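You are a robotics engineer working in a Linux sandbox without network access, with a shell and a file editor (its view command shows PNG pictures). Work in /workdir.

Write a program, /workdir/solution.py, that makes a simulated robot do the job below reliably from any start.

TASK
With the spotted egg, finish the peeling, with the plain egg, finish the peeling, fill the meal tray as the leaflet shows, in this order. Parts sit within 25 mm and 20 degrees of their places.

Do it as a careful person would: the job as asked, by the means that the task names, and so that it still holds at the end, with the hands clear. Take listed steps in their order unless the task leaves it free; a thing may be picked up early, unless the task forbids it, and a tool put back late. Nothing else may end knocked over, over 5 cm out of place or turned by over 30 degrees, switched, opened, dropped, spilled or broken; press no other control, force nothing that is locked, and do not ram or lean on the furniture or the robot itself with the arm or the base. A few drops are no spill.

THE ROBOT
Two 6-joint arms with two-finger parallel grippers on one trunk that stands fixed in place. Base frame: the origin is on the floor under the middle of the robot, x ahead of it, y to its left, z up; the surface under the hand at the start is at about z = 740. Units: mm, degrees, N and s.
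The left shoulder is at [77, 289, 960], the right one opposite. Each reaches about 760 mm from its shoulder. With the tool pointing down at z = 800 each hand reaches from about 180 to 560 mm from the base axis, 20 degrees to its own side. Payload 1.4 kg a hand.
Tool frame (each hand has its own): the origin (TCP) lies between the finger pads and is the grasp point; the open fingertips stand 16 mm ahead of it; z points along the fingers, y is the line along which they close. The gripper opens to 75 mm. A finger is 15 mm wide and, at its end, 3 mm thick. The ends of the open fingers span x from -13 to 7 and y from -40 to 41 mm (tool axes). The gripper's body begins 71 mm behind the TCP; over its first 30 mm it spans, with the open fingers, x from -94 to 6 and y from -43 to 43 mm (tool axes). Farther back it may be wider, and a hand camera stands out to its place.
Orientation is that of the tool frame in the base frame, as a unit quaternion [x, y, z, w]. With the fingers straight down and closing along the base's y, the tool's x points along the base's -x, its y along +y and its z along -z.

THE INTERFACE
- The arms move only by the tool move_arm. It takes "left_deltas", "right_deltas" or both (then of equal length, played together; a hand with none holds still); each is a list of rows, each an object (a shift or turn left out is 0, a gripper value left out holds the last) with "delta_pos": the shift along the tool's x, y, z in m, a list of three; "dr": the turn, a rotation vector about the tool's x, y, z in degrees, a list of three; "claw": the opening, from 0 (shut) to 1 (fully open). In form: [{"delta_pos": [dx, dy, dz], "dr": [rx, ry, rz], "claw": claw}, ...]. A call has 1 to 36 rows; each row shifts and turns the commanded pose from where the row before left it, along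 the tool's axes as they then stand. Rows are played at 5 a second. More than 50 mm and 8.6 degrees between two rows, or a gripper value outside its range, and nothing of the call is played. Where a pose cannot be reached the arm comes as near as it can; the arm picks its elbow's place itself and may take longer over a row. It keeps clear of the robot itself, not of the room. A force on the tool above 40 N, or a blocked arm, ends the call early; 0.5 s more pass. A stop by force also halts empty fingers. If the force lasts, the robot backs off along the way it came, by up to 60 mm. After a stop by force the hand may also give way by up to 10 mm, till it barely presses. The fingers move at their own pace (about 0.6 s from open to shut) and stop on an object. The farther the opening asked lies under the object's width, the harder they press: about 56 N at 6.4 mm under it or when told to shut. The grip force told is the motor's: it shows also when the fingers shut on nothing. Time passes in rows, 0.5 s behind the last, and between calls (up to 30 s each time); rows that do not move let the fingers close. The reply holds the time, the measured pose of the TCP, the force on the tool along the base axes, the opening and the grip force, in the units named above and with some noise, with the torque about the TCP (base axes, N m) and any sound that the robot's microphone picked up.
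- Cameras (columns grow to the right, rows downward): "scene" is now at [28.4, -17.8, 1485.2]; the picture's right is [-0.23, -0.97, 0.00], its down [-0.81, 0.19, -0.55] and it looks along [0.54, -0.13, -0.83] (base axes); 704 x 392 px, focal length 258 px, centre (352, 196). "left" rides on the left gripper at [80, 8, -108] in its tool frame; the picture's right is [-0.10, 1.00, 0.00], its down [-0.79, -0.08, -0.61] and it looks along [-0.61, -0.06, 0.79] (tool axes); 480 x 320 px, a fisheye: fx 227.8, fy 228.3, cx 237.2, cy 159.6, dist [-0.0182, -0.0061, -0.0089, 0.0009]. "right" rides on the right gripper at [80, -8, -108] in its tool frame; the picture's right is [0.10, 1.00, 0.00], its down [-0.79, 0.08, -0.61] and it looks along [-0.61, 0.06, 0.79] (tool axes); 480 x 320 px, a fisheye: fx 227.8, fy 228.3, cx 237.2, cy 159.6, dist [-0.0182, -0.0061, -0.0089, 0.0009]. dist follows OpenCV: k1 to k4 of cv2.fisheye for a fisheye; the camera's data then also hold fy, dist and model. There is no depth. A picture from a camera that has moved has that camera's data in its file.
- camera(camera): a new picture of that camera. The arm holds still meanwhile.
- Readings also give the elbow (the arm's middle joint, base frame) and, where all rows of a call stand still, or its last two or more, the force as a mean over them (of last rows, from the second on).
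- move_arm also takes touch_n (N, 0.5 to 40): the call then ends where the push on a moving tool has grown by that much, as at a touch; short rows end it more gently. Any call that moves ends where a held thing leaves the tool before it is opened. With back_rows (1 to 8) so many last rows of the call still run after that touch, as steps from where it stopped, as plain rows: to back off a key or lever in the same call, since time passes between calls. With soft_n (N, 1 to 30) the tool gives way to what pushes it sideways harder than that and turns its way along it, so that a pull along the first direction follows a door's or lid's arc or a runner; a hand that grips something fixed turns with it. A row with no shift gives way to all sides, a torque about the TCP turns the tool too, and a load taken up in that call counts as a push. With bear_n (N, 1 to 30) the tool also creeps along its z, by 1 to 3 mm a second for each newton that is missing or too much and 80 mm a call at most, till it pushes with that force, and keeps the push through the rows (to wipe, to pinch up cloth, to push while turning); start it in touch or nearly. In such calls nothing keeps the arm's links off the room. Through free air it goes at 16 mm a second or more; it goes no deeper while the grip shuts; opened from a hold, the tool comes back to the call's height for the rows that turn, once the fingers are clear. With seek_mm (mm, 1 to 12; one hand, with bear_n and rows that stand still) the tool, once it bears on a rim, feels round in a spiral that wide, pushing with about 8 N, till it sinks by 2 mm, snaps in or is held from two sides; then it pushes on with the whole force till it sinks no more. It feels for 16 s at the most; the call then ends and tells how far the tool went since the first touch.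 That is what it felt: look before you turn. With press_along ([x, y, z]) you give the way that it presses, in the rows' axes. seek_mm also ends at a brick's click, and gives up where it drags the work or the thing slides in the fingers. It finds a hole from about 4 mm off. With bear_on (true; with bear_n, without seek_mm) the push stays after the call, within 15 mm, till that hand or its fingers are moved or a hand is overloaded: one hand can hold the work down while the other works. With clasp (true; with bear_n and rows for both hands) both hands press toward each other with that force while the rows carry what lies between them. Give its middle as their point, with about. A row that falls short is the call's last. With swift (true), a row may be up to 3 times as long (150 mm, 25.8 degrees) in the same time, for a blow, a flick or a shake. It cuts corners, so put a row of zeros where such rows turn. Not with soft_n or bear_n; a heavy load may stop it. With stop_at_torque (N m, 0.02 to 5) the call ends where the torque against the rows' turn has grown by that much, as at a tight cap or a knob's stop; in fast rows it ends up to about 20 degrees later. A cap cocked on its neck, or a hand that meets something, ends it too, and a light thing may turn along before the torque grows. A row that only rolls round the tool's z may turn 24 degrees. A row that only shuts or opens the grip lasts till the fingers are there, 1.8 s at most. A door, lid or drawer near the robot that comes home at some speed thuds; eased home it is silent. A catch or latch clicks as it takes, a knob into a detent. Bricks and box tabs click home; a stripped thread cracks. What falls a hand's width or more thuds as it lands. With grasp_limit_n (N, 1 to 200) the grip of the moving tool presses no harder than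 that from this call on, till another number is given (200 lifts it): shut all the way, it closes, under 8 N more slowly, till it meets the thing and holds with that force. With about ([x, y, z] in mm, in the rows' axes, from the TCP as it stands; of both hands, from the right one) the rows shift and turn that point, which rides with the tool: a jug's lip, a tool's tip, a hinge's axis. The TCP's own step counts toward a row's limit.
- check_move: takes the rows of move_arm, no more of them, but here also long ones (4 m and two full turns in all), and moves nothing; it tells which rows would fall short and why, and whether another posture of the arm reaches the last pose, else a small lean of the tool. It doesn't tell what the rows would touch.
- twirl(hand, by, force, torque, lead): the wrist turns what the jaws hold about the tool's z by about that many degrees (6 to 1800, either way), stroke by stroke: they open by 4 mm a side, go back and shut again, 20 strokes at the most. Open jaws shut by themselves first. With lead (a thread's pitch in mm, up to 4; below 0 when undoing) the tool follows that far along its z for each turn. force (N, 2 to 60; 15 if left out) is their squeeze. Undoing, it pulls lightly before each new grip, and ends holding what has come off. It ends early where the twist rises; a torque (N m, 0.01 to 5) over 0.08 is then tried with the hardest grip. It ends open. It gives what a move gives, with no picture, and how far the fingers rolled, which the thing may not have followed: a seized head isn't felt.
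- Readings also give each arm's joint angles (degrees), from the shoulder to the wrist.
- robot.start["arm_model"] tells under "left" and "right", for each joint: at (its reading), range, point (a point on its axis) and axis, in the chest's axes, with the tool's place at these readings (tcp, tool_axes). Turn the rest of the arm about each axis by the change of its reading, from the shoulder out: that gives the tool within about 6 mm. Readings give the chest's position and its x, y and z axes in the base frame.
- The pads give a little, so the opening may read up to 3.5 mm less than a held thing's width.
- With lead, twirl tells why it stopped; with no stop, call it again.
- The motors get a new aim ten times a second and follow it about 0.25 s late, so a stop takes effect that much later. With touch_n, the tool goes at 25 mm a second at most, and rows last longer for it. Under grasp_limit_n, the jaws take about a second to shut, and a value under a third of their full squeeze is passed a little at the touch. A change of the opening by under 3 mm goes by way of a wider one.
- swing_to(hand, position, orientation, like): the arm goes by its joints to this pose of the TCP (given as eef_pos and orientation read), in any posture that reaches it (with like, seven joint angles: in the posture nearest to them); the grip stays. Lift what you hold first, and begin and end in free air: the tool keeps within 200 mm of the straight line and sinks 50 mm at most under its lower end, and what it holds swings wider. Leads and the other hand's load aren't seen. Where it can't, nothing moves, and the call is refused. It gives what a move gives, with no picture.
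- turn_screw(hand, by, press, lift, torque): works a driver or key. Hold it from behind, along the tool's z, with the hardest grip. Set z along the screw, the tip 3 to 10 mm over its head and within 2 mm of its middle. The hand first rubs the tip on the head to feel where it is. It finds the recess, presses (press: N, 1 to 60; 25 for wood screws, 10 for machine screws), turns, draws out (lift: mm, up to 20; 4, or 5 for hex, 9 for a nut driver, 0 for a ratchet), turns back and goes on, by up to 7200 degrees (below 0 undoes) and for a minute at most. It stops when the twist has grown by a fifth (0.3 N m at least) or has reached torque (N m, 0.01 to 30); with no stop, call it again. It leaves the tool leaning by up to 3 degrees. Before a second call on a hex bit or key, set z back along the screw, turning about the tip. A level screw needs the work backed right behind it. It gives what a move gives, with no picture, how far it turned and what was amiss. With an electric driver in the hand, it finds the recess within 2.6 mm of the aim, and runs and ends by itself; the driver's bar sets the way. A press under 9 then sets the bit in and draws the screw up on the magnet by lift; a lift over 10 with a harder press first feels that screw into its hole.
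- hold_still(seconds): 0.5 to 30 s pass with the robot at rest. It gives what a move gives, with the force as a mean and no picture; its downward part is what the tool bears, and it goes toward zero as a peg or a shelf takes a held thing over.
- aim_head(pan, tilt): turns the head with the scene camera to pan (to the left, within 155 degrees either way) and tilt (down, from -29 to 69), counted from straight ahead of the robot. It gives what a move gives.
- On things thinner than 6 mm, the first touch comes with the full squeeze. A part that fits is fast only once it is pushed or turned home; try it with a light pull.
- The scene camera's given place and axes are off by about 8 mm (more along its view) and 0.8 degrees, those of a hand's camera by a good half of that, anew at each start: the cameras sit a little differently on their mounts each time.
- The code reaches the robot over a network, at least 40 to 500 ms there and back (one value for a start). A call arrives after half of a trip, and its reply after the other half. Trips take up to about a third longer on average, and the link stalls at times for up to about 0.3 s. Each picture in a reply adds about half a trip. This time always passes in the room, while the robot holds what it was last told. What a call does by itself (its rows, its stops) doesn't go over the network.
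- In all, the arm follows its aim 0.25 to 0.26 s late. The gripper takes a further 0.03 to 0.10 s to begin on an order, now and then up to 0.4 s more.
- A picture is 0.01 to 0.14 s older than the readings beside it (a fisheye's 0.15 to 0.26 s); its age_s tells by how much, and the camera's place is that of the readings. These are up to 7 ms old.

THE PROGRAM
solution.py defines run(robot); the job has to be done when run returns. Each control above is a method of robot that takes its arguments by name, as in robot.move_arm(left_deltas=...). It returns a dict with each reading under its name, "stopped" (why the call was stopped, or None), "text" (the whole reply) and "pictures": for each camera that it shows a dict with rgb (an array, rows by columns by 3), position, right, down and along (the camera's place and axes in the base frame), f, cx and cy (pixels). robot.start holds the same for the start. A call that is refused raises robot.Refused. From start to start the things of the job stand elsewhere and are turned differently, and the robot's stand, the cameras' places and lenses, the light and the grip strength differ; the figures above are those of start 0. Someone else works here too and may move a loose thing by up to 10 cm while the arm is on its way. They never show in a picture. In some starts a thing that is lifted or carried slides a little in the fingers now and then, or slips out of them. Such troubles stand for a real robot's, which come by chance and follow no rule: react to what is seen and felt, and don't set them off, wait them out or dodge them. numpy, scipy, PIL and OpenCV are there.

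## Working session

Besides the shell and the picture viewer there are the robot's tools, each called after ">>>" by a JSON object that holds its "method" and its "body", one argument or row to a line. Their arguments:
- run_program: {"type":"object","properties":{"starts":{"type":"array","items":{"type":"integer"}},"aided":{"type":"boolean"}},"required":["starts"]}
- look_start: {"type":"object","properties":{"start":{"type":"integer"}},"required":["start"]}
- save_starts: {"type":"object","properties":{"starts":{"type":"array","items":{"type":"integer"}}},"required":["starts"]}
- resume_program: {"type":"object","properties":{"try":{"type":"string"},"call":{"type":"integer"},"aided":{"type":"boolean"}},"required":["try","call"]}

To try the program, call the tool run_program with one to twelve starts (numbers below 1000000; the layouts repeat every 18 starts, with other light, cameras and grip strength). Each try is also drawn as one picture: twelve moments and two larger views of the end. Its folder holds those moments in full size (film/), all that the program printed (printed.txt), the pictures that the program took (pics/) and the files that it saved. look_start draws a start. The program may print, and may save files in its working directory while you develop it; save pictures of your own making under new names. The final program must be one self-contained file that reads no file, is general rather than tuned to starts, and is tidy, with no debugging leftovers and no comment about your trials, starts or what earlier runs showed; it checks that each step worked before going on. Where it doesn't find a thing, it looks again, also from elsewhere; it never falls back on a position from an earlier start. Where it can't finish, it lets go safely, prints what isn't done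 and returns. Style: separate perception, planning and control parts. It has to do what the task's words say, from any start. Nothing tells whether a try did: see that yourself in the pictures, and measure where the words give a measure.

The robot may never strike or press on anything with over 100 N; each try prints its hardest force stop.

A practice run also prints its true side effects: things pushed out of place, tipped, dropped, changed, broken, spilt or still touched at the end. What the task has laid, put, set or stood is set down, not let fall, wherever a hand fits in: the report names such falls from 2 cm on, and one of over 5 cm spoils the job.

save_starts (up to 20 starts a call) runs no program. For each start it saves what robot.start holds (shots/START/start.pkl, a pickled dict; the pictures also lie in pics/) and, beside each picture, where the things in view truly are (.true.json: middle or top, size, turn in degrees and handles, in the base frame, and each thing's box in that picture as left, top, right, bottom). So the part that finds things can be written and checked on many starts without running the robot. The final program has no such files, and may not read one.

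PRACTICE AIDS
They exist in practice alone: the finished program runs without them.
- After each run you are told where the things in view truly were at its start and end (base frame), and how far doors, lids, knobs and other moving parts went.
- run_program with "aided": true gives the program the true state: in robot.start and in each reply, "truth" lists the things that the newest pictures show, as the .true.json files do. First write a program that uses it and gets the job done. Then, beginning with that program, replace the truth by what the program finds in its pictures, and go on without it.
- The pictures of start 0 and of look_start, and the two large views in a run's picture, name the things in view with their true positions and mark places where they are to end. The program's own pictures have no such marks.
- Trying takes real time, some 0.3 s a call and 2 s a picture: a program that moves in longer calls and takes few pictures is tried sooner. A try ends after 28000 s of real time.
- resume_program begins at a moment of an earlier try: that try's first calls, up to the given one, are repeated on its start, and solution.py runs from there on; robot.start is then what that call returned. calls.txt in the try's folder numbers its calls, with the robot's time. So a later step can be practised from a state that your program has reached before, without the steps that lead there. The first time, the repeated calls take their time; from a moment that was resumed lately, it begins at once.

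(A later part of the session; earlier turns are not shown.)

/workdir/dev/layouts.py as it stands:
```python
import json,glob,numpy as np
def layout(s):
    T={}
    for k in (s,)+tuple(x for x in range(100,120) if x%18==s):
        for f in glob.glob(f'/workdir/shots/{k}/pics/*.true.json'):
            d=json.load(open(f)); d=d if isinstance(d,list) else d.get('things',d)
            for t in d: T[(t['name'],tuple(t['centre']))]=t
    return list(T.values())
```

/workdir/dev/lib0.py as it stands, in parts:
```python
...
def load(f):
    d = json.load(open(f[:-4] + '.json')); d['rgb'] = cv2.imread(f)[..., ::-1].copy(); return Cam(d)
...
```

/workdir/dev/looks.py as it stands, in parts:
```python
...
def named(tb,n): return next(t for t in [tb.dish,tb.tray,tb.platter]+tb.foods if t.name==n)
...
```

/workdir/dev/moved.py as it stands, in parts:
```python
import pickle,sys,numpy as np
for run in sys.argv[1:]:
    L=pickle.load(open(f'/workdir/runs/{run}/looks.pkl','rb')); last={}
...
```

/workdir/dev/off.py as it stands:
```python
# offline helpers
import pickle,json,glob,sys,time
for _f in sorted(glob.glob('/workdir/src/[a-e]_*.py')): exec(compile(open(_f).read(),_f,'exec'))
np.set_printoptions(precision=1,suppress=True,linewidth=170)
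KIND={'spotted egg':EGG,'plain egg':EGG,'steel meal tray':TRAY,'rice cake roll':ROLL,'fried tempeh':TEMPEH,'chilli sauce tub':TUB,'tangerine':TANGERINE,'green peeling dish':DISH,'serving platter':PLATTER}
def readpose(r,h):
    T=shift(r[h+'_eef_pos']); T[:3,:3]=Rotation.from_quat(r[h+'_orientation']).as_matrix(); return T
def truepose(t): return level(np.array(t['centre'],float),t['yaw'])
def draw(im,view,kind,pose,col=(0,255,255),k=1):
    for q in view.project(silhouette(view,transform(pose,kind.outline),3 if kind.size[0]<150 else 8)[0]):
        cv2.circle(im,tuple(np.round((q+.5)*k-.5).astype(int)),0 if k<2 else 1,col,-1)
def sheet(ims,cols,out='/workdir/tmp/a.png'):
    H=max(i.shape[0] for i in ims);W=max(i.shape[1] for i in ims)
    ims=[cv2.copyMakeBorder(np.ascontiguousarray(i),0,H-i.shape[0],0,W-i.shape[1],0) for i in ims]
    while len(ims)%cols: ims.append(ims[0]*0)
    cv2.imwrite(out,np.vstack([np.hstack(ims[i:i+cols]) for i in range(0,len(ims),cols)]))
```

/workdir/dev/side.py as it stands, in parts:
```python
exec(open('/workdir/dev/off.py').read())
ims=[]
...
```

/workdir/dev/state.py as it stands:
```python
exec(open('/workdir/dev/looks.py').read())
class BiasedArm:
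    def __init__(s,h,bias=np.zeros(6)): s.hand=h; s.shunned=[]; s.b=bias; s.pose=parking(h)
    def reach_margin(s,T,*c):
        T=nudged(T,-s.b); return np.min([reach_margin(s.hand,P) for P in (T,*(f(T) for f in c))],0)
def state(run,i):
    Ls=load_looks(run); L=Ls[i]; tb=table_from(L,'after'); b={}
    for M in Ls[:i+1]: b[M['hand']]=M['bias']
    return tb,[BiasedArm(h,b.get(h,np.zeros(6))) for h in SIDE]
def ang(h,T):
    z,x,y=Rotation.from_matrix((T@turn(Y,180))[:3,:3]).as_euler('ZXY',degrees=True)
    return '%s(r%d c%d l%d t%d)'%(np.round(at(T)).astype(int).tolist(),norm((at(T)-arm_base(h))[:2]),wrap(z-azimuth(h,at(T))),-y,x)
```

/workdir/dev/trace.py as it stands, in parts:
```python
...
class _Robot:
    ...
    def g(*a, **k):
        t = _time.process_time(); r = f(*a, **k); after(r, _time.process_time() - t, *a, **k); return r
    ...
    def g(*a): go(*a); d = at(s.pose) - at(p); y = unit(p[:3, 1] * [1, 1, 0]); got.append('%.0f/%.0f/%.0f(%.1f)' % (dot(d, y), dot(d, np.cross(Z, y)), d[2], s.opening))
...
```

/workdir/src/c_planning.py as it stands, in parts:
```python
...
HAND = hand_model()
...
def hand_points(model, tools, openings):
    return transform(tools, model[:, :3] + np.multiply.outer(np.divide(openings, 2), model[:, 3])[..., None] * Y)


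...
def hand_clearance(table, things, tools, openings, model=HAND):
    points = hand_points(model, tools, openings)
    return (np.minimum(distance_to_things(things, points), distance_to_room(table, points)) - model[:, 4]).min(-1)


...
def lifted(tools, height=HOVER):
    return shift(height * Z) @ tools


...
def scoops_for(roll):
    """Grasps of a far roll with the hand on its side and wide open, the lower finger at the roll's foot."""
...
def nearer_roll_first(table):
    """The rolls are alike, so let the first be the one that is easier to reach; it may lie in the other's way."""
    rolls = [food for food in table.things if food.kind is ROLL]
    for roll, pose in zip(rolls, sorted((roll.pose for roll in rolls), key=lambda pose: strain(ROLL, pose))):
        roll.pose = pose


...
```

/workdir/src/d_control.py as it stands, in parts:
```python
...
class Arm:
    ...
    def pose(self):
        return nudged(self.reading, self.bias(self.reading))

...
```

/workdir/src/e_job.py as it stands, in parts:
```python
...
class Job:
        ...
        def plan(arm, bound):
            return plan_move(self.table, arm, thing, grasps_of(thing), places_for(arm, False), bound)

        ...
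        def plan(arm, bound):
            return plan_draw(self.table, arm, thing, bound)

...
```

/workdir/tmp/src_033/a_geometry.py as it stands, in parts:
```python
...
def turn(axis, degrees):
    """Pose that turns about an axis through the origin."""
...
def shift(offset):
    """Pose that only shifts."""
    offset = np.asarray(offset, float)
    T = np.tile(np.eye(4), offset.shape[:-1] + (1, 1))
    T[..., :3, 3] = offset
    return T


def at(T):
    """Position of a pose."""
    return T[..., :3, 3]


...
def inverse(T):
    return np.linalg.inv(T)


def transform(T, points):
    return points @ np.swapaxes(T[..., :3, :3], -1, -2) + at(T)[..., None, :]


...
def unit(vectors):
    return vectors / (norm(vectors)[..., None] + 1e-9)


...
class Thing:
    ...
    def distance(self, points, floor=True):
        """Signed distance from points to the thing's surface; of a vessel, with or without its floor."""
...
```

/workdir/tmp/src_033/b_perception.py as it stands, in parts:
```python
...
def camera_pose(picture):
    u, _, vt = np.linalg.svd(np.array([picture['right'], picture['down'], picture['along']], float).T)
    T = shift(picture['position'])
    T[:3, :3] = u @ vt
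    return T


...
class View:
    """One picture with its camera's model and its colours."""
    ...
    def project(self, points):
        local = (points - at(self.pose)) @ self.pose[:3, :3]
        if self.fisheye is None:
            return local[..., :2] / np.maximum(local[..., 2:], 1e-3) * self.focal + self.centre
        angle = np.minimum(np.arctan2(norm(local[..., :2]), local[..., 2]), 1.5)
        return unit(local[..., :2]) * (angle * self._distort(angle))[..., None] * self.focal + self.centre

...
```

View /workdir/runs/037_start71/film.png

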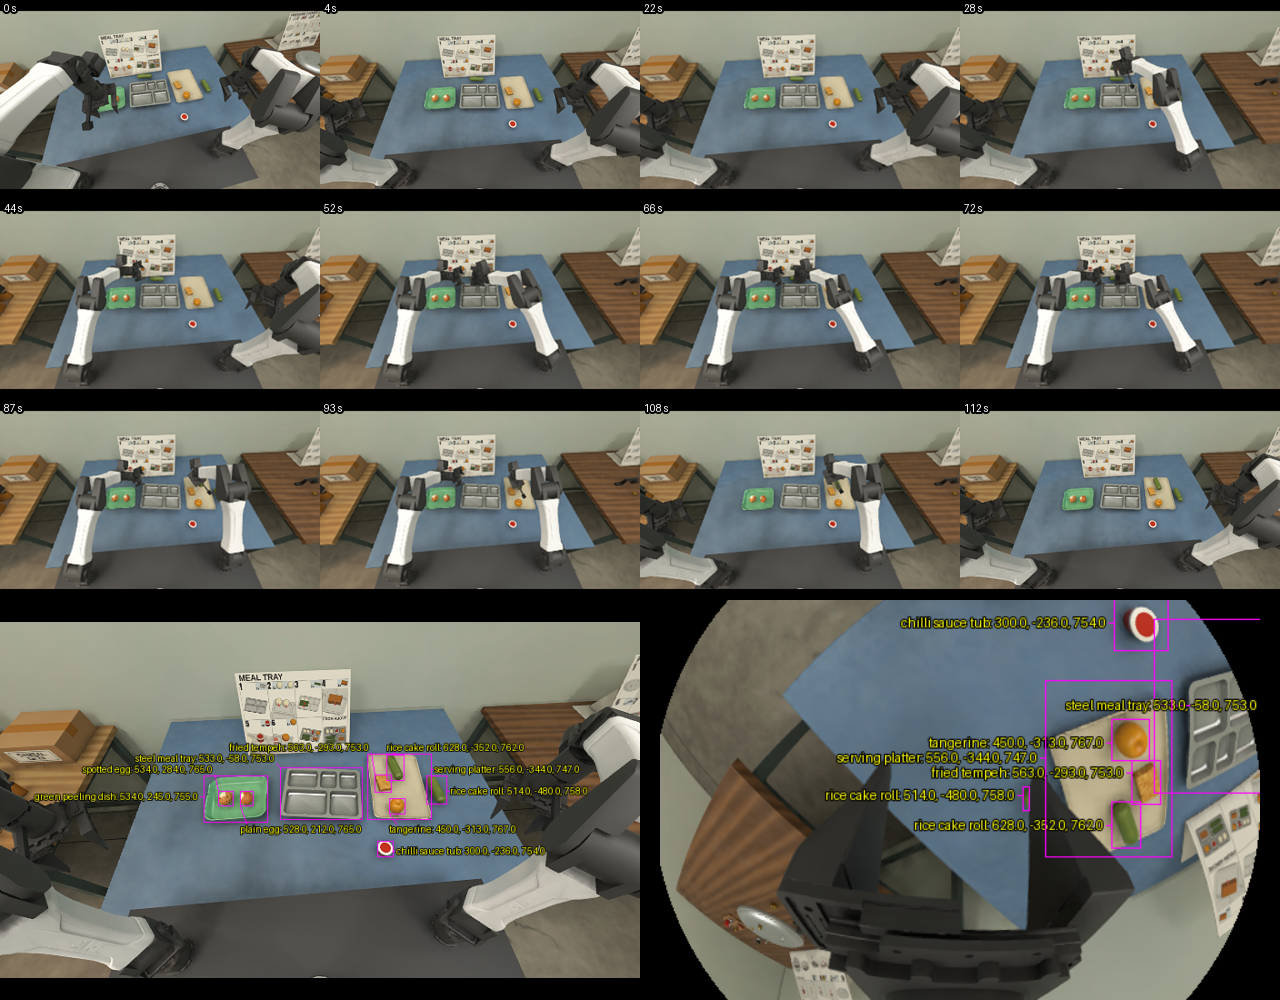

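```bash
cd /workdir; awk '$1>=22 && $1<=46' runs/037_start71/moves.txt | cut -c1-200; echo; awk '$1>=21 && $1<=41' runs/037_start53/moves.txt | cut -c1-200; python - <<'EOF'
import cv2,numpy as np
fs=['037_start53/side02_rest_on_floor','037_start35/side02_rest_on_floor','037_start35/side06_rest_on_floor','037_start71/side02_rest_on_floor']
import pickle
exec(open('/workdir/dev/off.py').read().replace('sys.argv','["x"]'))
ims=[]
for f in fs:
    p,tool,op,roll=pickle.load(open('runs/'+f[:f.rindex('side')+6]+'.pkl','rb')); v=View(p,camera_pose(p))
    c=v.project(at(roll)+10*Z); up=unit(v.project(at(roll)+30*Z)-c)
    k=4; M=cv2.getRotationMatrix2D(tuple(map(float,c)),float(np.degrees(np.arctan2(up[0],-up[1]))),k); M[:,2]+=np.array([150,330])-c
    im=cv2.warpAffine(cv2.imread('runs/'+f+'.png'),M,(800,600),flags=cv2.INTER_CUBIC); im=((im/255.)**.6*255).astype(np.uint8); ims.append(im)
sheet(ims,2)
EOF
```

```text
23 1 r[682, -82, 806](r659 c74 l22 t-41) cmd-read [ 0.8 -0.7  4.1  0.4 -0.3 -0.3] trim [-0.7 -1.7 -2.   0.1  0.3 -0. ] open 71.9 F [1.4, 0.3, -0.2] j [20.5, 67.4, 0.0, 54.0, 17.4, 80.0, -78.9]
24 1 r[682, -82, 806](r659 c74 l22 t-41) cmd-read [ 2.1  0.3  3.9  0.5 -0.7 -0.3] trim [ 0.7 -0.8 -2.   0.4 -0.2 -0.3] open 71.9 F [-1.2, -0.1, 0.0] j [20.5, 67.3, 0.0, 54.3, 17.0, 80.0, -78.5]
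25 1 r[685, -81, 809](r661 c74 l23 t-42) cmd-read [ 1.2 -0.2  1.   0.3 -0.4 -0.3] trim [ 2.   0.2 -2.   0.5 -0.6 -0.3] open 71.9 F [0.1, -0.2, 0.4] j [20.5, 67.3, 0.0, 54.2, 16.3, 80.0, -78.5]
26 8 r[713, -79, 779](r689 c74 l23 t-42) cmd-read [ 1.8 -0.1 -1.1  0.1 -0.3  0. ] trim [ 2.   0.2 -2.   0.5 -0.6 -0.3] open 71.9 F [-4.6, -2.1, 0.5] j [19.7, 82.3, 0.0, 30.5, 25.1, 79.5, -78.7]
29 4 r[722, -76, 782](r698 c73 l24 t-44) cmd-read [ -7.6  -2.6 -23.6  -0.6   2.1   0. ] trim [ 2.   0.2 -2.   0.5 -0.6 -0.3] open 71.8 F [0.0, 0.2, 2.5] j [19.7, 84.2, 0.0, 28.0, 23.1, 79.5, -78.9]
32 2 r[722, -76, 778](r699 c73 l24 t-44) cmd-read [ -7.9  -3.2 -22.8  -0.7   2.2  -0. ] trim [ 2.   0.2 -2.   0.5 -0.6 -0.3] open 65.2 F [-3.3, -0.7, 4.2] j [19.7, 84.5, 0.0, 28.1, 22.6, 79.6, -78.9]
33 2 r[721, -76, 776](r698 c73 l24 t-44) cmd-read [ -7.   -2.7 -23.   -0.6   2.2  -0.1] trim [ 2.   0.2 -2.   0.5 -0.6 -0.3] open 57.8 F [-3.5, -1.2, 4.0] j [19.7, 84.4, 0.0, 28.9, 22.1, 79.6, -78.9]
34 2 r[722, -76, 773](r698 c73 l24 t-44) cmd-read [ -7.4  -2.7 -22.5  -0.6   2.2  -0.1] trim [ 2.   0.2 -2.   0.5 -0.6 -0.3] open 49.7 F [-2.0, -0.7, 4.3] j [19.7, 85.1, 0.0, 28.1, 22.1, 79.5, -78.9]
35 2 r[723, -76, 771](r699 c73 l24 t-44) cmd-read [ -8.6  -3.5 -22.3  -0.6   2.3   0. ] trim [ 2.   0.2 -2.   0.5 -0.6 -0.3] open 42.7 F [-2.7, -1.0, 4.4] j [19.7, 86.1, 0.0, 26.7, 22.3, 79.6, -78.9]
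38 2 r[723, -76, 769](r700 c73 l24 t-45) cmd-read [ -8.9  -3.2 -20.4  -0.7   2.6  -0.2] trim [ 2.   0.2 -2.   0.5 -0.6 -0.3] open 36.0 F [-0.1, 0.4, 1.2] j [19.7, 86.1, 0.0, 27.3, 21.5, 79.6, -79.0]
39 2 r[723, -76, 769](r700 c73 l24 t-45) cmd-read [ -8.9  -3.2 -20.4  -0.7   2.6  -0.2] trim [ 2.   0.2 -2.   0.5 -0.6 -0.3] open 36.0 F [-0.1, 0.4, 2.2] j [19.7, 86.1, 0.0, 27.3, 21.5, 79.6, -79.0]
42 10 r[718, -78, 793](r693 c74 l23 t-43) cmd-read [ 7.8  2.7 16.9  1.  -2.5 -0. ] trim [ 2.   0.2 -2.   0.5 -0.6 -0.3] open 36.0 F [-3.9, -2.5, -0.8] j [19.6, 81.9, 0.0, 29.0, 25.8, 79.5, -78.8]
43 20 r[585, -352, 816](r527 c23 l22 t-33) cmd-read [ 4.7 -1.8  9.  -0.4 -1.6 -0.7] trim [0. 0. 3. 0. 0. 0.] open 36.0 F [1.2, -0.3, -2.0] j [3.8, 50.0, 0.0, 79.7, 21.4, 114.3, -28.6]
44 1 r[585, -352, 815](r527 c23 l22 t-33) cmd-read [ 4.9 -2.   9.2 -0.4 -1.8 -0.6] trim [0. 0. 3. 0. 0. 0.] open 36.0 F [0.6, -0.6, -0.7] j [3.9, 50.0, 0.0, 79.7, 21.4, 114.3, -28.5]
46 4 r[590, -352, 820](r532 c12 l25 t-30) cmd-read [ 5.  -1.9  4.7 -0.3 -1.4 -0.8] trim [ 4.9 -2.   9.2 -0.4 -1.8 -0.6] open 36.0 F [-2.9, -0.2, -0.4] j [3.7, 53.3, 0.0, 71.2, 29.4, 116.6, -17.8]

22 1 r[691, -54, 808](r677 c53 l33 t-42) cmd-read [-1.  -2.7 -3.5 -0.3  0.7 -0. ] trim [-0.3 -2.7 -3.6 -0.2  0.5 -0.1] open 71.8 F [0.3, -0.3, -0.3] j [23.7, 70.2, 0.0, 51.6, 9.6, 86.5, -62.8]
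23 7 r[719, -59, 790](r701 c54 l33 t-42) cmd-read [ -4.3  -4.3 -13.8  -0.7   1.3   0.1] trim [-0.3 -2.7 -3.6 -0.2  0.5 -0.1] open 71.8 F [-1.7, -1.1, 1.4] j [22.1, 82.5, 0.0, 31.3, 17.1, 85.2, -63.6]
26 2 r[720, -60, 786](r701 c53 l34 t-42) cmd-read [ -4.6  -3.9 -19.1  -0.7   1.7   0.1] trim [-0.3 -2.7 -3.6 -0.2  0.5 -0.1] open 71.7 F [-1.9, -0.9, 3.3] j [22.1, 82.4, 0.0, 32.7, 15.3, 85.1, -63.6]
29 2 r[720, -60, 783](r701 c53 l34 t-43) cmd-read [ -4.6  -4.  -18.8  -0.8   1.8   0.1] trim [-0.3 -2.7 -3.6 -0.2  0.5 -0.1] open 64.9 F [-0.2, 0.0, 1.2] j [22.1, 82.7, 0.0, 32.8, 14.8, 85.2, -63.6]
30 2 r[719, -60, 780](r701 c54 l33 t-43) cmd-read [ -4.3  -4.1 -18.   -0.6   1.8  -0.3] trim [-0.3 -2.7 -3.6 -0.2  0.5 -0.1] open 58.0 F [-0.4, 0.2, 2.5] j [22.1, 83.0, 0.0, 32.9, 14.5, 85.0, -64.1]
31 2 r[720, -59, 775](r703 c54 l33 t-43) cmd-read [ -5.6  -4.4 -15.6  -0.6   1.8  -0.3] trim [-0.3 -2.7 -3.6 -0.2  0.5 -0.1] open 49.6 F [-3.3, -1.7, 1.7] j [22.0, 84.7, 0.0, 30.5, 15.2, 84.9, -64.1]
32 2 r[721, -59, 773](r703 c54 l34 t-43) cmd-read [ -5.7  -4.2 -15.4  -0.6   1.9  -0.2] trim [-0.3 -2.7 -3.6 -0.2  0.5 -0.1] open 42.3 F [0.2, -0.5, 1.2] j [22.0, 85.1, 0.0, 30.4, 14.9, 85.0, -64.0]
35 2 r[723, -59, 775](r705 c53 l34 t-43) cmd-read [ -8.   -4.9 -17.4  -0.9   2.5  -0.3] trim [-0.3 -2.7 -3.6 -0.2  0.5 -0.1] open 34.1 F [-0.1, -0.2, 0.7] j [22.0, 85.2, 0.0, 30.1, 14.4, 84.9, -64.1]
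36 2 r[723, -59, 775](r705 c53 l34 t-43) cmd-read [ -8.   -4.9 -17.4  -0.9   2.5  -0.3] trim [-0.3 -2.7 -3.6 -0.2  0.5 -0.1] open 34.1 F [-0.5, 0.4, 1.4] j [22.0, 85.2, 0.0, 30.1, 14.4, 84.9, -64.1]
39 9 r[714, -63, 791](r695 c56 l31 t-40) cmd-read [ 9.1  1.5 23.1  1.  -2.7 -0.2] trim [-0.3 -2.7 -3.6 -0.2  0.5 -0.1] open 31.5 F [0.7, 0.8, -2.1] j [21.9, 81.7, 0.0, 31.0, 20.4, 84.7, -64.1]
40 16 r[708, -91, 798](r681 c52 l32 t-40) cmd-read [-116.4 -233.1   30.5    7.    10.1  -55.7] trim [0. 0. 0. 0. 0. 0.] open 11.8 F [-3.6, -2.5, 0.8] j [20.5, 74.9, 0.0, 43.3, 15.1, 87.5, -61.0]
41 2 r[711, -86, 806](r685 c51 l33 t-41) cmd-read [-2.8 -4.6 -8.  -0.3  0.9 -0.3] trim [0. 0. 0. 0. 0. 0.] open 0.1 F [-1.1, 0.6, -0.5] j [20.8, 74.7, 0.0, 42.5, 15.1, 87.4, -61.1]
```

View /workdir/tmp/a.png

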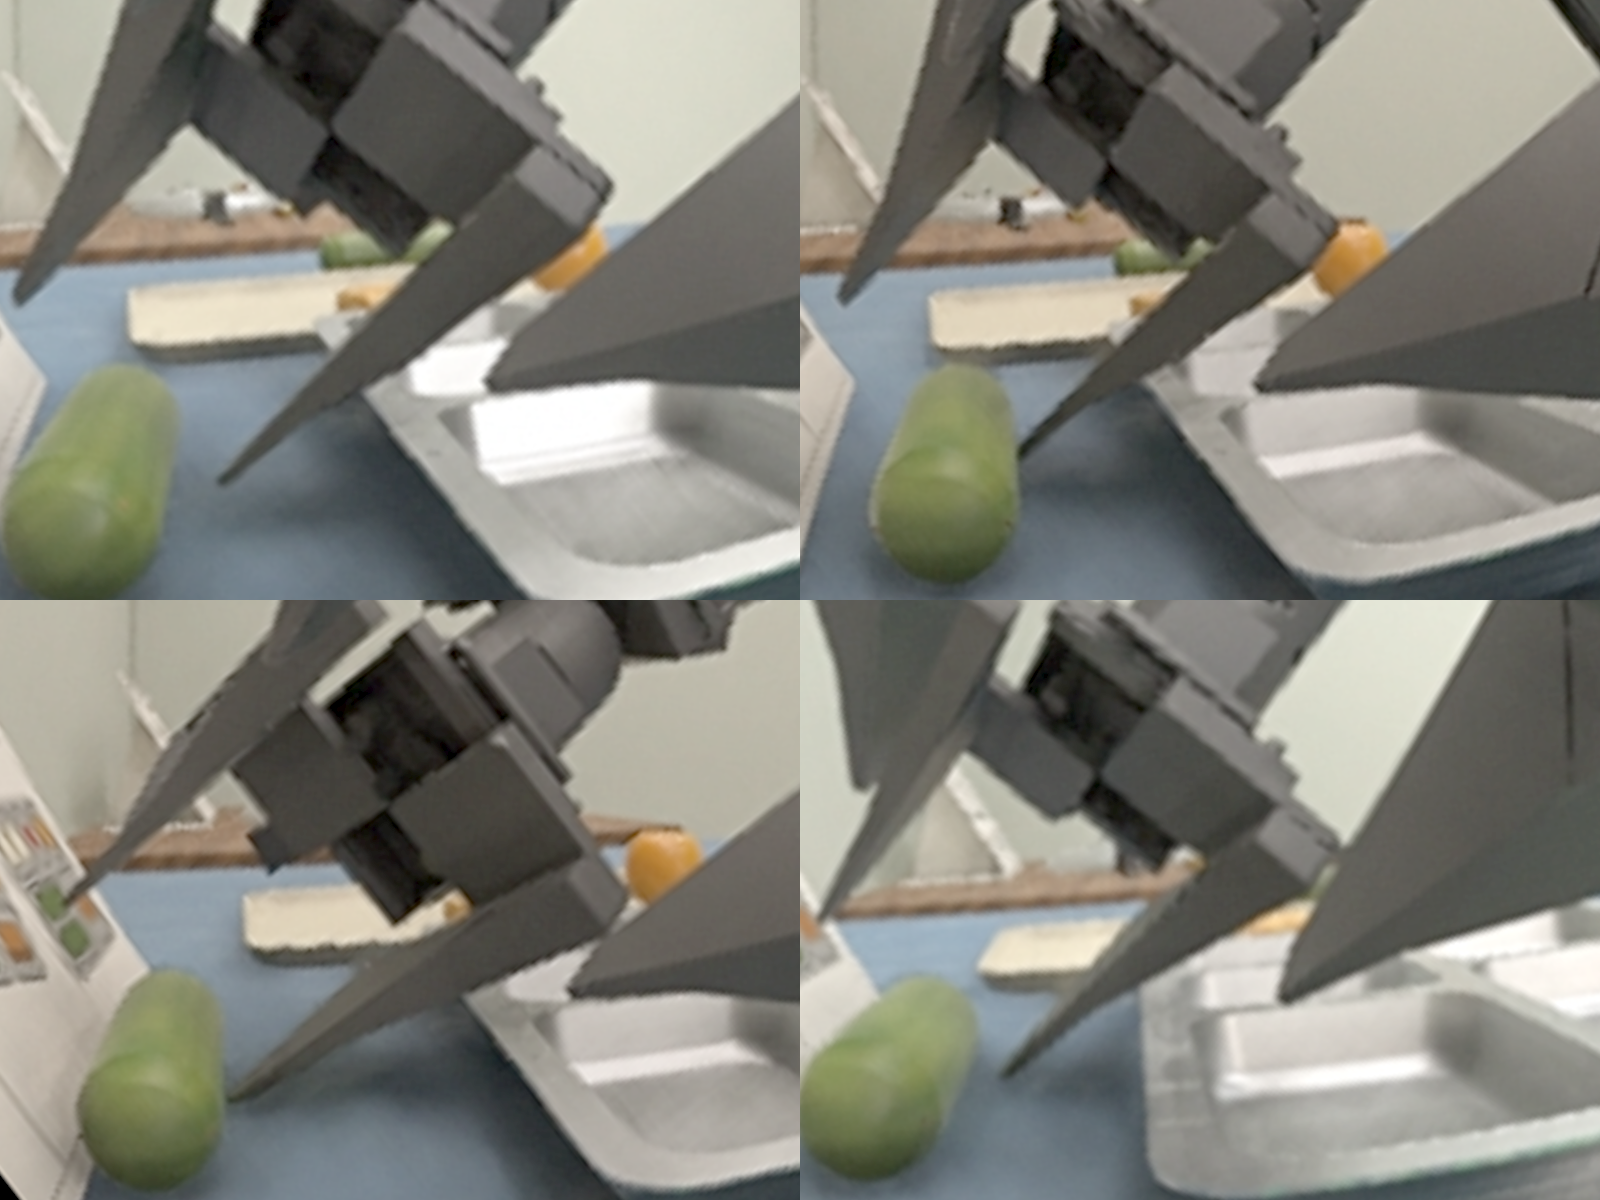

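```bash
cd /workdir; cat > dev/side2.py <<'EOF'
exec(open('/workdir/dev/off.py').read())
ims=[]
for name in sys.argv[2:]:
    run,n=name.split(':'); f=glob.glob(f'/workdir/runs/{run}/side{int(n):02d}_*.png')[0]
    p,tool,op,roll=pickle.load(open(f[:f.rindex('side')+6]+'.pkl','rb')); v=View(p,camera_pose(p))
    c=v.project(at(roll)+10*Z); up=unit(v.project(at(roll)+30*Z)-c)
    k=4; M=cv2.getRotationMatrix2D(tuple(map(float,c)),float(np.degrees(np.arctan2(up[0],-up[1]))),k); M[:,2]+=np.array([190,330])-c
    im=cv2.warpAffine(cv2.imread(f),M,(800,600),flags=cv2.INTER_CUBIC); im=((im/255.)**.6*255).astype(np.uint8)
    P=lambda X_: (v.project(X_)@M[:,:2].T+M[:,2])
    for q in P(hand_points(HAND[:-3],tool[None],np.array([op]))[0]): cv2.circle(im,tuple(q.astype(int)),2,(0,0,255),-1)
    a=np.linspace(0,6.28,30)
    for x in (-41,0,41):
        for q in P(transform(roll,np.c_[0*a+x,17.5*np.cos(a),17*np.sin(a)])): cv2.circle(im,tuple(q.astype(int)),1,(255,255,0),-1)
    loc=inverse(tool)@roll; print(name,'roll in tool',at(loc),loc[:3,0]*10,'op',op)
    ims.append(im)
sheet(ims,int(sys.argv[1]))
EOF
python dev/side2.py 2 037_start53:1 037_start35:1 037_start35:5 037_start71:1
```

```text
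037_start53:1 roll in tool [-3.1 26.4 26.7] [-8.8  1.3  4.5] op 71.8
037_start35:1 roll in tool [-27.3  24.3  34.1] [-9.2  1.3  3.6] op 71.9
037_start35:5 roll in tool [-4.8  7.7 28.1] [-7.9 -0.   6.1] op 71.9
037_start71:1 roll in tool [-28.1  10.6  34.1] [-8.6 -1.2  4.9] op 71.9
```

View /workdir/tmp/a.png

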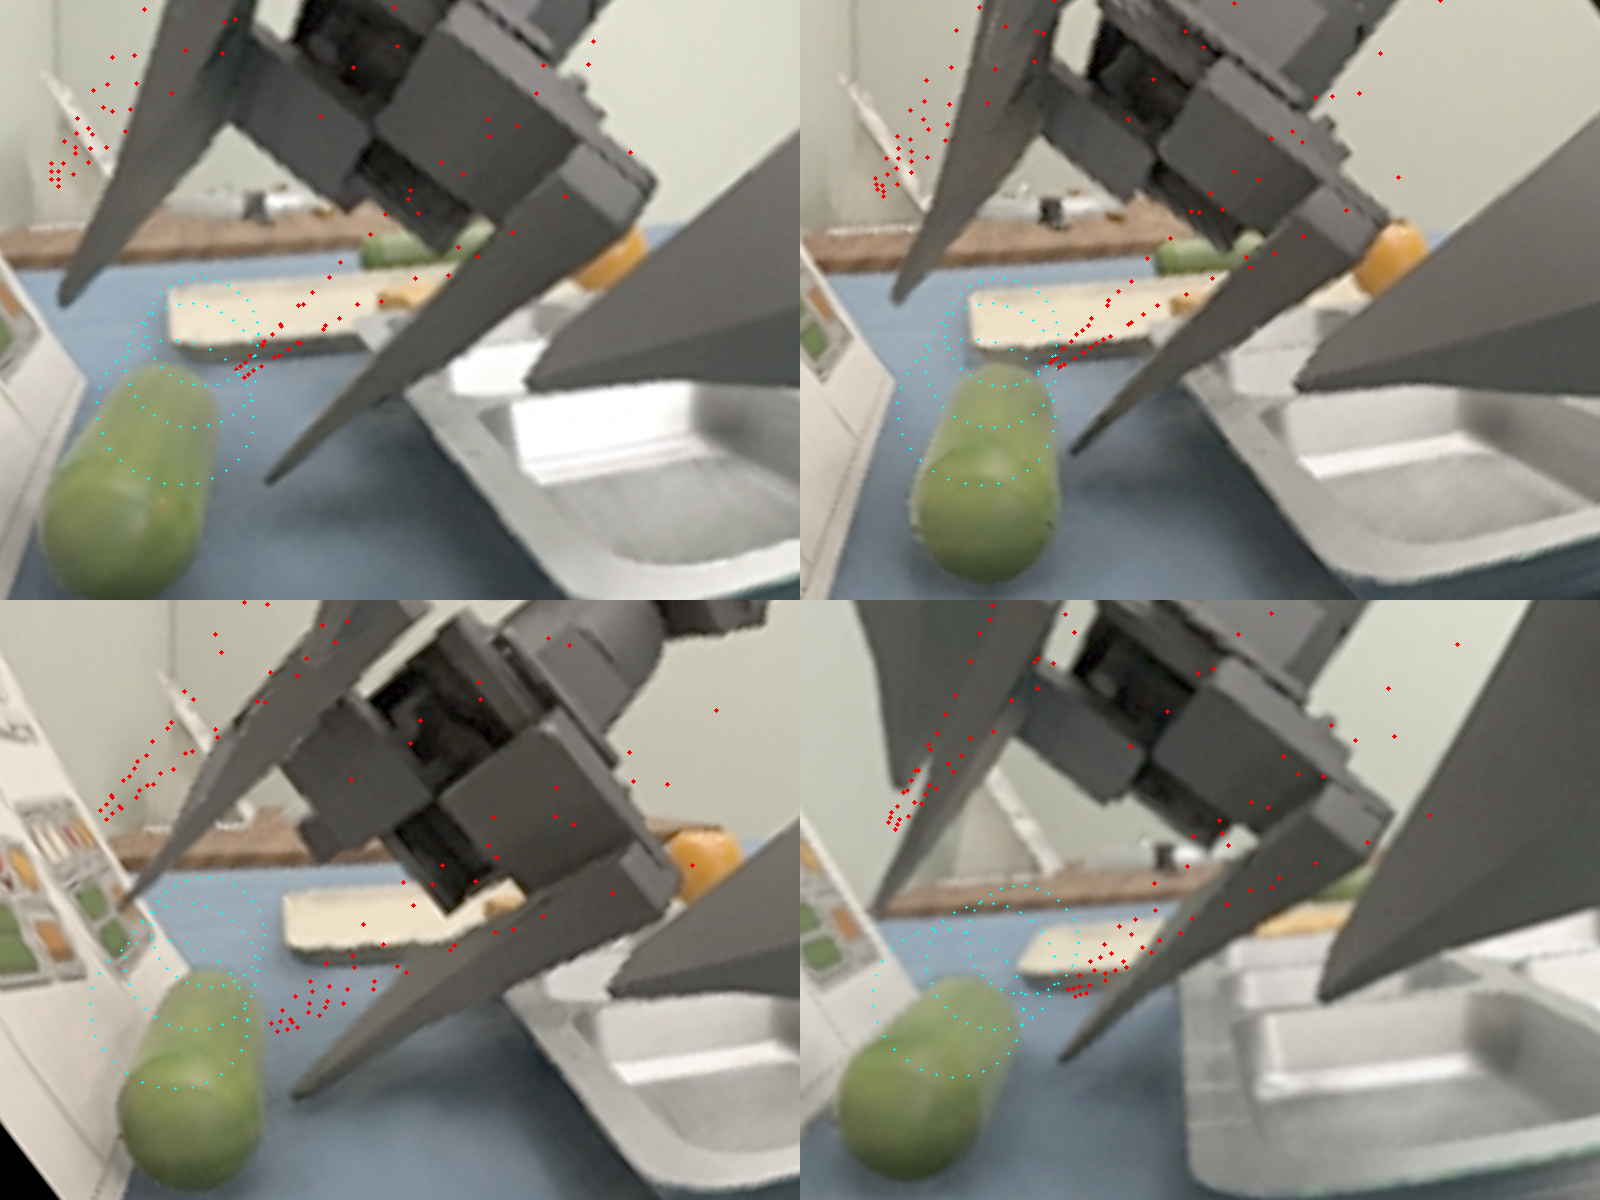

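```bash
cd /workdir; sed -n 150,362p src/a_geometry.py; cat dev/plan.py
```

```text
    swing = np.arctan2(wrist[..., 1], wrist[..., 0])
    out = np.stack([np.cos(swing), np.sin(swing), 0 * swing], -1)
    x, z = T[..., :3, 0], T[..., :3, 2]
    pitch = np.arctan2(dot(z, out), -z[..., 2])
    r = dot(wrist, out) - WRIST_LINK * np.sin(pitch) - SHOULDER_OFFSET
    h = wrist[..., 2] + WRIST_LINK * np.cos(pitch)
    d = np.hypot(r, h)

    def corner(a, b, opposite):
        return np.degrees(np.arccos(np.clip((a * a + b * b - opposite ** 2) / (2 * a * b), -1, 1)))

    shoulder = np.degrees(np.arctan2(r, h)) - corner(UPPER_ARM, d, FOREARM)
    elbow = 180 - corner(UPPER_ARM, FOREARM, d) + FOREARM_KINK
    sideways = np.arcsin(np.clip(dot(z, np.cross(Z, out)), -1, 1))
    unrolled = -np.cos(pitch)[..., None] * out - np.sin(pitch)[..., None] * Z
    roll = np.arctan2(dot(x, np.cross(z, unrolled)), dot(x, unrolled))
    q = np.stack([np.degrees(swing), shoulder, elbow, 180 - np.degrees(pitch) - shoulder - elbow,
                  np.degrees(sideways), np.degrees(roll)], -1)
    return q, UPPER_ARM + FOREARM - d


def joint_slopes(hand, T):
    """How a tool's height and its tilt about x and y (rows) change with the arm's height and
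    with each joint after the first (columns)."""
    swing, shoulder, elbow, pitch = np.radians(np.moveaxis(joints(hand, T)[0][..., :4, None], -2, 0))
    out = np.cos(swing) * X + np.sin(swing) * Y
    side, bend = np.cross(Z, out), shoulder + elbow + pitch
    wrist = transform(T, WRIST_IN_TOOL[None])[..., 0, :]
    pivot = arm_base(hand) + SHOULDER_OFFSET * out
    points = [pivot, pivot + UPPER_ARM * np.sin(shoulder) * out, wrist - WRIST_LINK * np.sin(bend) * out, wrist, wrist]
    axes = [side, side, side, np.cos(bend) * out - np.sin(bend) * Z, T[..., :3, 2]]
    slopes = [np.concatenate([np.radians(np.cross(axis, at(T) - point)[..., 2:]), axis[..., :2]], -1)
              for axis, point in zip(axes, points)]
    return np.stack([np.broadcast_to(X, out.shape), *slopes], -1)


def reach_margin(hand, T):
    """How far a tool pose lies inside the arm's reach: the least of mm and degrees to spare."""
    q, spare = joints(hand, T)
    return np.minimum(spare, np.minimum(q - JOINT_LIMITS[:, 0], JOINT_LIMITS[:, 1] - q).min(-1))


# ---------------------------------------------------------------- the things

TABLE_Z = 740.0


def rounded_rectangle(length, width, radius, z):
    angle = np.radians(np.repeat([0, 90, 180, 270], 7) + np.tile(np.linspace(0, 90, 7), 4))
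    corners = np.repeat([[1, 1], [-1, 1], [-1, -1], [1, -1]], 7, 0) * [length / 2 - radius, width / 2 - radius]
    return np.c_[corners + radius * np.c_[np.cos(angle), np.sin(angle)], np.full(len(angle), z)]


def revolved(xs, radii):
    """Points on a body that is round about its x axis."""
    angle = np.radians(np.arange(0, 360, 12))
    return np.vstack([np.c_[np.full(len(angle), x), r * np.cos(angle), r * np.sin(angle)]
                      for x, r in zip(xs, radii)])


def ovoid(size, taper=0.0):
    angle = np.radians(np.linspace(4, 176, 21))
    return revolved(np.cos(angle), np.sin(angle) * (1 - taper * np.cos(angle))) * np.array(size) / 2


@dataclass(frozen=True, eq=False)
class Kind:
    """A sort of thing. Its frame is at its middle, with x along its length."""
    name: str
    size: tuple
    corner: float           # radius of its corners, seen from above
    edge: float             # radius of its upper and lower edges
    period: float           # turn about the vertical after which it looks the same; 0 if round
    outline: np.ndarray     # points whose silhouette has the kind's colour

    @property
    def half(self):
        return np.array(self.size, float) / 2


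EGG_TAPER = 0.12
EGG = Kind('egg', (56.5, 44, 44), 22, 22, 360, ovoid((56, 43.4, 43.4), EGG_TAPER))
ROLL = Kind('roll', (118, 37, 35), 17.5, 17.5, 180,
            revolved([-58, -56, -52, -47, -41, 41, 47, 52, 56, 58],
                     [7, 11, 15, 17.2, 18, 18, 17.2, 15, 11, 7]) * [1, 0.97, 0.93])
TEMPEH = Kind('tempeh', (68, 44, 19), 4, 2, 180,
              np.vstack([rounded_rectangle(69 - cut, 45 - cut, 6, z)
                         for cut, z in ((4, -9.5), (0, -7), (0, 6), (4, 8.5))]))
TUB = Kind('tub', (48, 48, 29), 24, 1, 0, rounded_rectangle(33.4, 33.4, 16.7, 15))
TUB_FROM_SIDE = np.vstack([TUB.outline, rounded_rectangle(42, 42, 21, 10), rounded_rectangle(36, 36, 18, -14.5)])
TANGERINE = Kind('tangerine', (52, 52, 46), 26, 23, 0, ovoid((54, 54, 54)))
DISH = Kind('dish', (210, 180, 30), 36, 0, 180,
            np.vstack([rounded_rectangle(210, 180, 36, 15), rounded_rectangle(186, 156, 25, -15)]))
PLATTER = Kind('platter', (200, 300, 14), 22, 0, 180, rounded_rectangle(200, 300, 22, 7))
TRAY = Kind('tray', (280, 216, 26), 18, 0, 360, rounded_rectangle(280, 216, 18, 13))

# The hollows of each vessel: floor thickness, how far the walls slope in, corner radius,
# and for each hollow its middle x, middle y, length and width at the rim.
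HOLLOWS = {DISH: (3.0, 12.0, 33.0, [(0, 0, 204, 174)]),
           PLATTER: (4.0, 4.0, 19.0, [(0, 0, 194, 294)]),
           TRAY: (3.5, 4.0, 15.0, [(-73.4, 55.7, 110.2, 80.5), (22.5, 55.7, 62.4, 80.5), (95.8, 55.7, 66.3, 80.5),
                                   (-54.4, -45.7, 148.2, 101.7), (78.8, -45.7, 99.7, 101.7)])}

# A grid just above the dish's floor (its own frame), on which loose shell is mapped.
FLOOR_CELL = 2.0
DISH_FLOOR = ground_grid((HOLLOWS[DISH][0] + 3 - DISH.half[2]) * Z, DISH.half[:2] - 12, FLOOR_CELL)

# The leaflet's frame is at the middle of its lower edge, with x pointing behind it.
LEAFLET_WIDTH, LEAFLET_LENGTH, LEAFLET_LEAN = 420.0, 297.0, 27.0

# What the leaflet shows, in its order: thing, kind, x, y and yaw in the tray's frame.
MEAL = (('spotted egg', EGG, -98.0, 55.7, 90.0), ('plain egg', EGG, -48.8, 55.7, 90.0),
        ('first roll', ROLL, -54.4, -22.7, 0.0), ('second roll', ROLL, -54.4, -68.7, 0.0),
        ('tempeh', TEMPEH, 78.8, -45.7, 0.0), ('tub', TUB, 22.5, 55.7, 0.0),
        ('tangerine', TANGERINE, 95.8, 55.7, 0.0))

# An egg's x points to its pointed end and its z to the patch that is already peeled.
# The shell that is left is in four pieces: opposite the patch, on the blunt end, and on both flanks.
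UNDERSIDE, CAP, FLANKS = 'underside', 'blunt end', 'flanks'

# The edge of that shell: degrees round from the patch, and degrees from the pointed end.
SHELL_EDGE = np.array([[-180, 52], [-92, 43], [-55, 48], [-42, 58], [-30, 72], [-38, 103], [-20, 113], [-4, 121],
                       [18, 106], [35, 102], [38, 64], [78, 53], [180, 52]], float)


def on_egg(around, from_tip):
    """Points on an egg (its own frame) and its normals there."""
    around, from_tip = np.radians(around), np.radians(from_tip)
    sphere = np.stack([np.cos(from_tip), np.sin(from_tip) * np.sin(around), np.sin(from_tip) * np.cos(around)], -1)
    return sphere * EGG.half * (1 - EGG_TAPER * sphere[:, :1] * [0, 1, 1]), unit(sphere / EGG.half)


def is_bare(points):
    """Which points on an egg (its own frame) had no shell to begin with."""
    around = np.degrees(np.arctan2(points[:, 1], points[:, 2]))
    from_tip = np.degrees(np.arccos(np.clip(points[:, 0] / EGG.half[0], -1, 1)))
    return from_tip < np.interp(around, np.sort(SHELL_EDGE[:, 0]), SHELL_EDGE[:, 1])


def prism_distance(points, half, corner, edge=0.0):
    """Signed distance to a box with rounded upright corners and rounded upper and lower edges."""
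    dx, dy = abs(points[..., 0]) - half[0] + corner, abs(points[..., 1]) - half[1] + corner
    side = np.hypot(dx.clip(0), dy.clip(0)) + np.minimum(np.maximum(dx, dy), 0) - corner + edge
    dz = abs(points[..., 2]) - half[2] + edge
    return np.hypot(side.clip(0), dz.clip(0)) + np.minimum(np.maximum(side, dz), 0) - edge


def hollow_distance(kind, points, floor=True):
    """Signed distance to the free space inside a vessel (its own frame), which is open upward."""
    thickness, slope, corner, hollows = HOLLOWS[kind]
    inset = slope * ramp(points[..., 2], kind.half[2], thickness - kind.half[2])
    middle_z = thickness - kind.half[2] + 500 if floor else 0
    return np.min([prism_distance(points - [x, y, middle_z], (length / 2 - inset, width / 2 - inset, 500), corner - inset)
                   for x, y, length, width in hollows], 0)


@dataclass(eq=False)
class Thing:
    name: str
    kind: Kind
    pose: np.ndarray = None
    peeled: bool = False
    certainty: float = 0.0      # weight of the views that an egg's attitude rests on

    @property
    def scale(self):
        return 0.96 if self.peeled else 1.0

    def distance(self, points, floor=True):
        """Signed distance from points to the thing's surface; of a vessel, with or without its floor."""
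        local = transform(inverse(self.pose), points)
        outside = prism_distance(local, self.kind.half, self.kind.corner, self.kind.edge)
        if self.kind in HOLLOWS:
            near = outside < 40
            outside[near] = np.maximum(outside[near], -hollow_distance(self.kind, local[near], floor))
        return outside

    def covers(self, position, margin=0.0):
        """Whether a position lies over or under the thing."""
        local = transform(inverse(self.pose), position[None])[0] * [1, 1, 0]
        return prism_distance(local, (*self.kind.half[:2], 500), self.kind.corner) < margin


class Table:
    """What stands on the table, as last seen."""

    def __init__(self):
        self.dish, self.tray, self.platter = (Thing(kind.name, kind) for kind in (DISH, TRAY, PLATTER))
        self.foods = [Thing(name, kind) for name, kind, *_ in MEAL]
        self.everything = [self.dish, self.tray, self.platter, *self.foods]
        self.leaflet = None
        self.litter = np.zeros(DISH_FLOOR.shape[:2])    # 1 where loose shell was last seen on the dish's floor

    @property
    def vessels(self):
        return [vessel for vessel in (self.dish, self.tray, self.platter) if vessel.pose is not None]

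    @property
    def things(self):
        return [thing for thing in self.everything if thing.pose is not None]

    @property
    def eggs(self):
        return [food for food in self.foods if food.kind is EGG]

    def contents(self, thing):
        """The foods that lie in a thing."""
        return [food for food in self.foods if thing in self.vessels and food.pose is not None and thing.covers(at(food.pose))]

    def at_rest(self, kind, position):
        """The position with the height that a thing of this kind has when it lies there."""
        floors = [HOLLOWS[v.kind][0] for v in self.vessels if kind not in HOLLOWS and v.covers(position)]
        return np.r_[position[:2], TABLE_Z + max(floors, default=0) + kind.half[2]]
exec(open('/workdir/dev/off.py').read()); exec(open('/workdir/dev/layouts.py').read())
class FakeArm:
    def __init__(s,h): s.hand=h; s.shunned=[]; s.pose=level([260,470*SIDE[h],980],0)@tool_attitude(90+35*SIDE[h])
    def reach_margin(s,T,*c): return np.min([reach_margin(s.hand,P) for P in (T,*(f(T) for f in c))],0)
ARMS=[FakeArm('left'),FakeArm('right')]
def table_of(s):
    tb=Table(); L=layout(s); used=[]
    for th in [tb.dish,tb.tray,tb.platter]+tb.foods:
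        if th.kind is EGG:
            th.pose=level(at(tb.dish.pose)+([0,40,10] if 'spot' in th.name else [-5,-42,10]),-16 if 'spot' in th.name else 9)@turn(X,-22); continue
        t=next(t for t in L if KIND.get(t['name']) is th.kind and all(norm(np.subtract(t['centre'],u))>10 for u in used)); used.append(t['centre'])
        th.pose=truepose(t)
    tb.leaflet=find_leaflet(View(*(lambda p:(p,camera_pose(p)))(pickle.load(open(f'/workdir/shots/{s}/start.pkl','rb'))['pictures']['scene'])))
    if s in(4,14): tb.leaflet=level([780,50,740.],0)
    for f in tb.foods*2: push_back_leaflet(tb,f)
    return tb
def ang(h,T):
    z,x,y=Rotation.from_matrix((T@turn(Y,180))[:3,:3]).as_euler('ZXY',degrees=True)
    return '(r%d c%d l%d t%d)'%(norm((at(T)-arm_base(h))[:2]),wrap(z-azimuth(h,at(T))),-y,x)
```

```bash
cd /workdir; cat > tmp/t10.py <<'EOF'
exec(open('/workdir/dev/plan.py').read()); _t=table_of
exec(open('/workdir/dev/state.py').read())
zs=np.array([16,10,4,-3,-11,-30,-52.]); lo=np.array([-6,-9,-13,-18,-24,-48,-92.]); th=np.array([3,4.5,6,8,10,17,27.])
D=np.array([(x,s*np.interp(-z,-zs,th),z,s,0) for z in np.arange(10,-53,-3.) for x in np.linspace(np.interp(-z,-zs,lo),7,9) for s in (1,-1)])
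D=np.vstack([D,HAND[HAND[:,3]==0]*[1,1,1,1,1]])
for dx,dyaw in [(d,0) for d in (-8,0,8,16,24,32,40)]+[(0,-10),(0,-20),(0,-30),(0,15)]:
    tb=_t(17); nearer_roll_first(tb); r=named(tb,'second roll'); r.pose=shift([dx,0,0])@r.pose@turn(Z,dyaw)
    a=BiasedArm('right',np.array([0,0,10,2,-2.3,0])); g=scoops_for(r); m=a.reach_margin(g.tool,lifted,raised,lambda t:lifted(t,-12)); 
    out=[]
    for least in (2,6):
        gg=g[m>least]
        if not len(gg.cost): out.append('-'); continue
        P=hand_points(D,gg.tool,gg.width+2*gg.gap); c=(tb.tray.distance(P)-D[:,4]).min(-1); c=np.minimum(c,(P[...,2]-740-D[:,4]).min(-1)+5)
        sparse=hand_clearance(tb,[tb.tray],gg.tool,gg.width+2*gg.gap,HAND[HAND[:,2]<10])
        b=c.argmax(); out.append('n%d best %.1f (sparse %.1f) %s m%.0f'%(len(c),c[b],sparse[b],ang('right',gg.tool[b]),m[m>least][b]))
    print(708+dx,dyaw,' | '.join(out))
EOF
python tmp/t10.py
```

```text
700 0 n1200 best 0.8 (sparse 0.7) [698, -76, 779](r676 c-107 l-6 t37) m2 | n1010 best -0.1 (sparse -0.1) [699, -83, 779](r674 c73 l33 t-37) m9
708 0 n1078 best 1.3 (sparse -0.1) [707, -84, 778](r681 c73 l38 t-36) m3 | n889 best 1.1 (sparse 2.7) [706, -84, 779](r681 c63 l33 t-36) m8
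716 0 n937 best 4.1 (sparse 0.8) [713, -66, 780](r693 c-107 l-6 t42) m3 | n757 best 3.8 (sparse 0.2) [711, -76, 780](r688 c-106 l-6 t42) m7
724 0 n792 best 7.8 (sparse -4.3) [722, -75, 780](r698 c73 l43 t-42) m2 | n621 best 6.1 (sparse -4.4) [720, -84, 780](r694 c73 l38 t-42) m6
732 0 n647 best 8.9 (sparse -10.8) [729, -74, 780](r705 c63 l38 t-42) m3 | n487 best 8.8 (sparse -12.3) [728, -85, 780](r701 c64 l43 t-42) m11
740 0 n491 best 9.7 (sparse -9.6) [733, -76, 782](r709 c-116 l-6 t47) m4 | n346 best 9.5 (sparse -10.4) [733, -77, 782](r708 c-116 l-11 t47) m8
748 0 n337 best 9.5 (sparse -7.3) [736, -74, 783](r713 c-106 l3 t52) m8 | n239 best 9.5 (sparse -7.3) [736, -74, 783](r713 c-106 l3 t52) m8
708 -10 n748 best -0.8 (sparse 1.0) [707, -48, 781](r694 c60 l27 t-42) m3 | n596 best -0.8 (sparse -1.0) [702, -72, 779](r681 c62 l33 t-37) m8
708 -20 n415 best -1.1 (sparse 1.4) [708, -51, 778](r694 c50 l38 t-36) m4 | n316 best -3.0 (sparse 0.1) [708, -52, 778](r693 c51 l43 t-37) m13
708 -30 n224 best -2.2 (sparse -1.0) [706, -51, 778](r692 c40 l38 t-37) m3 | n199 best -3.6 (sparse -0.5) [706, -52, 778](r692 c40 l43 t-36) m15
708 15 n1289 best 5.6 (sparse 1.1) [714, -83, 780](r689 c78 l33 t-42) m5 | n1150 best 4.1 (sparse 0.8) [711, -84, 782](r686 c88 l33 t-46) m11
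```

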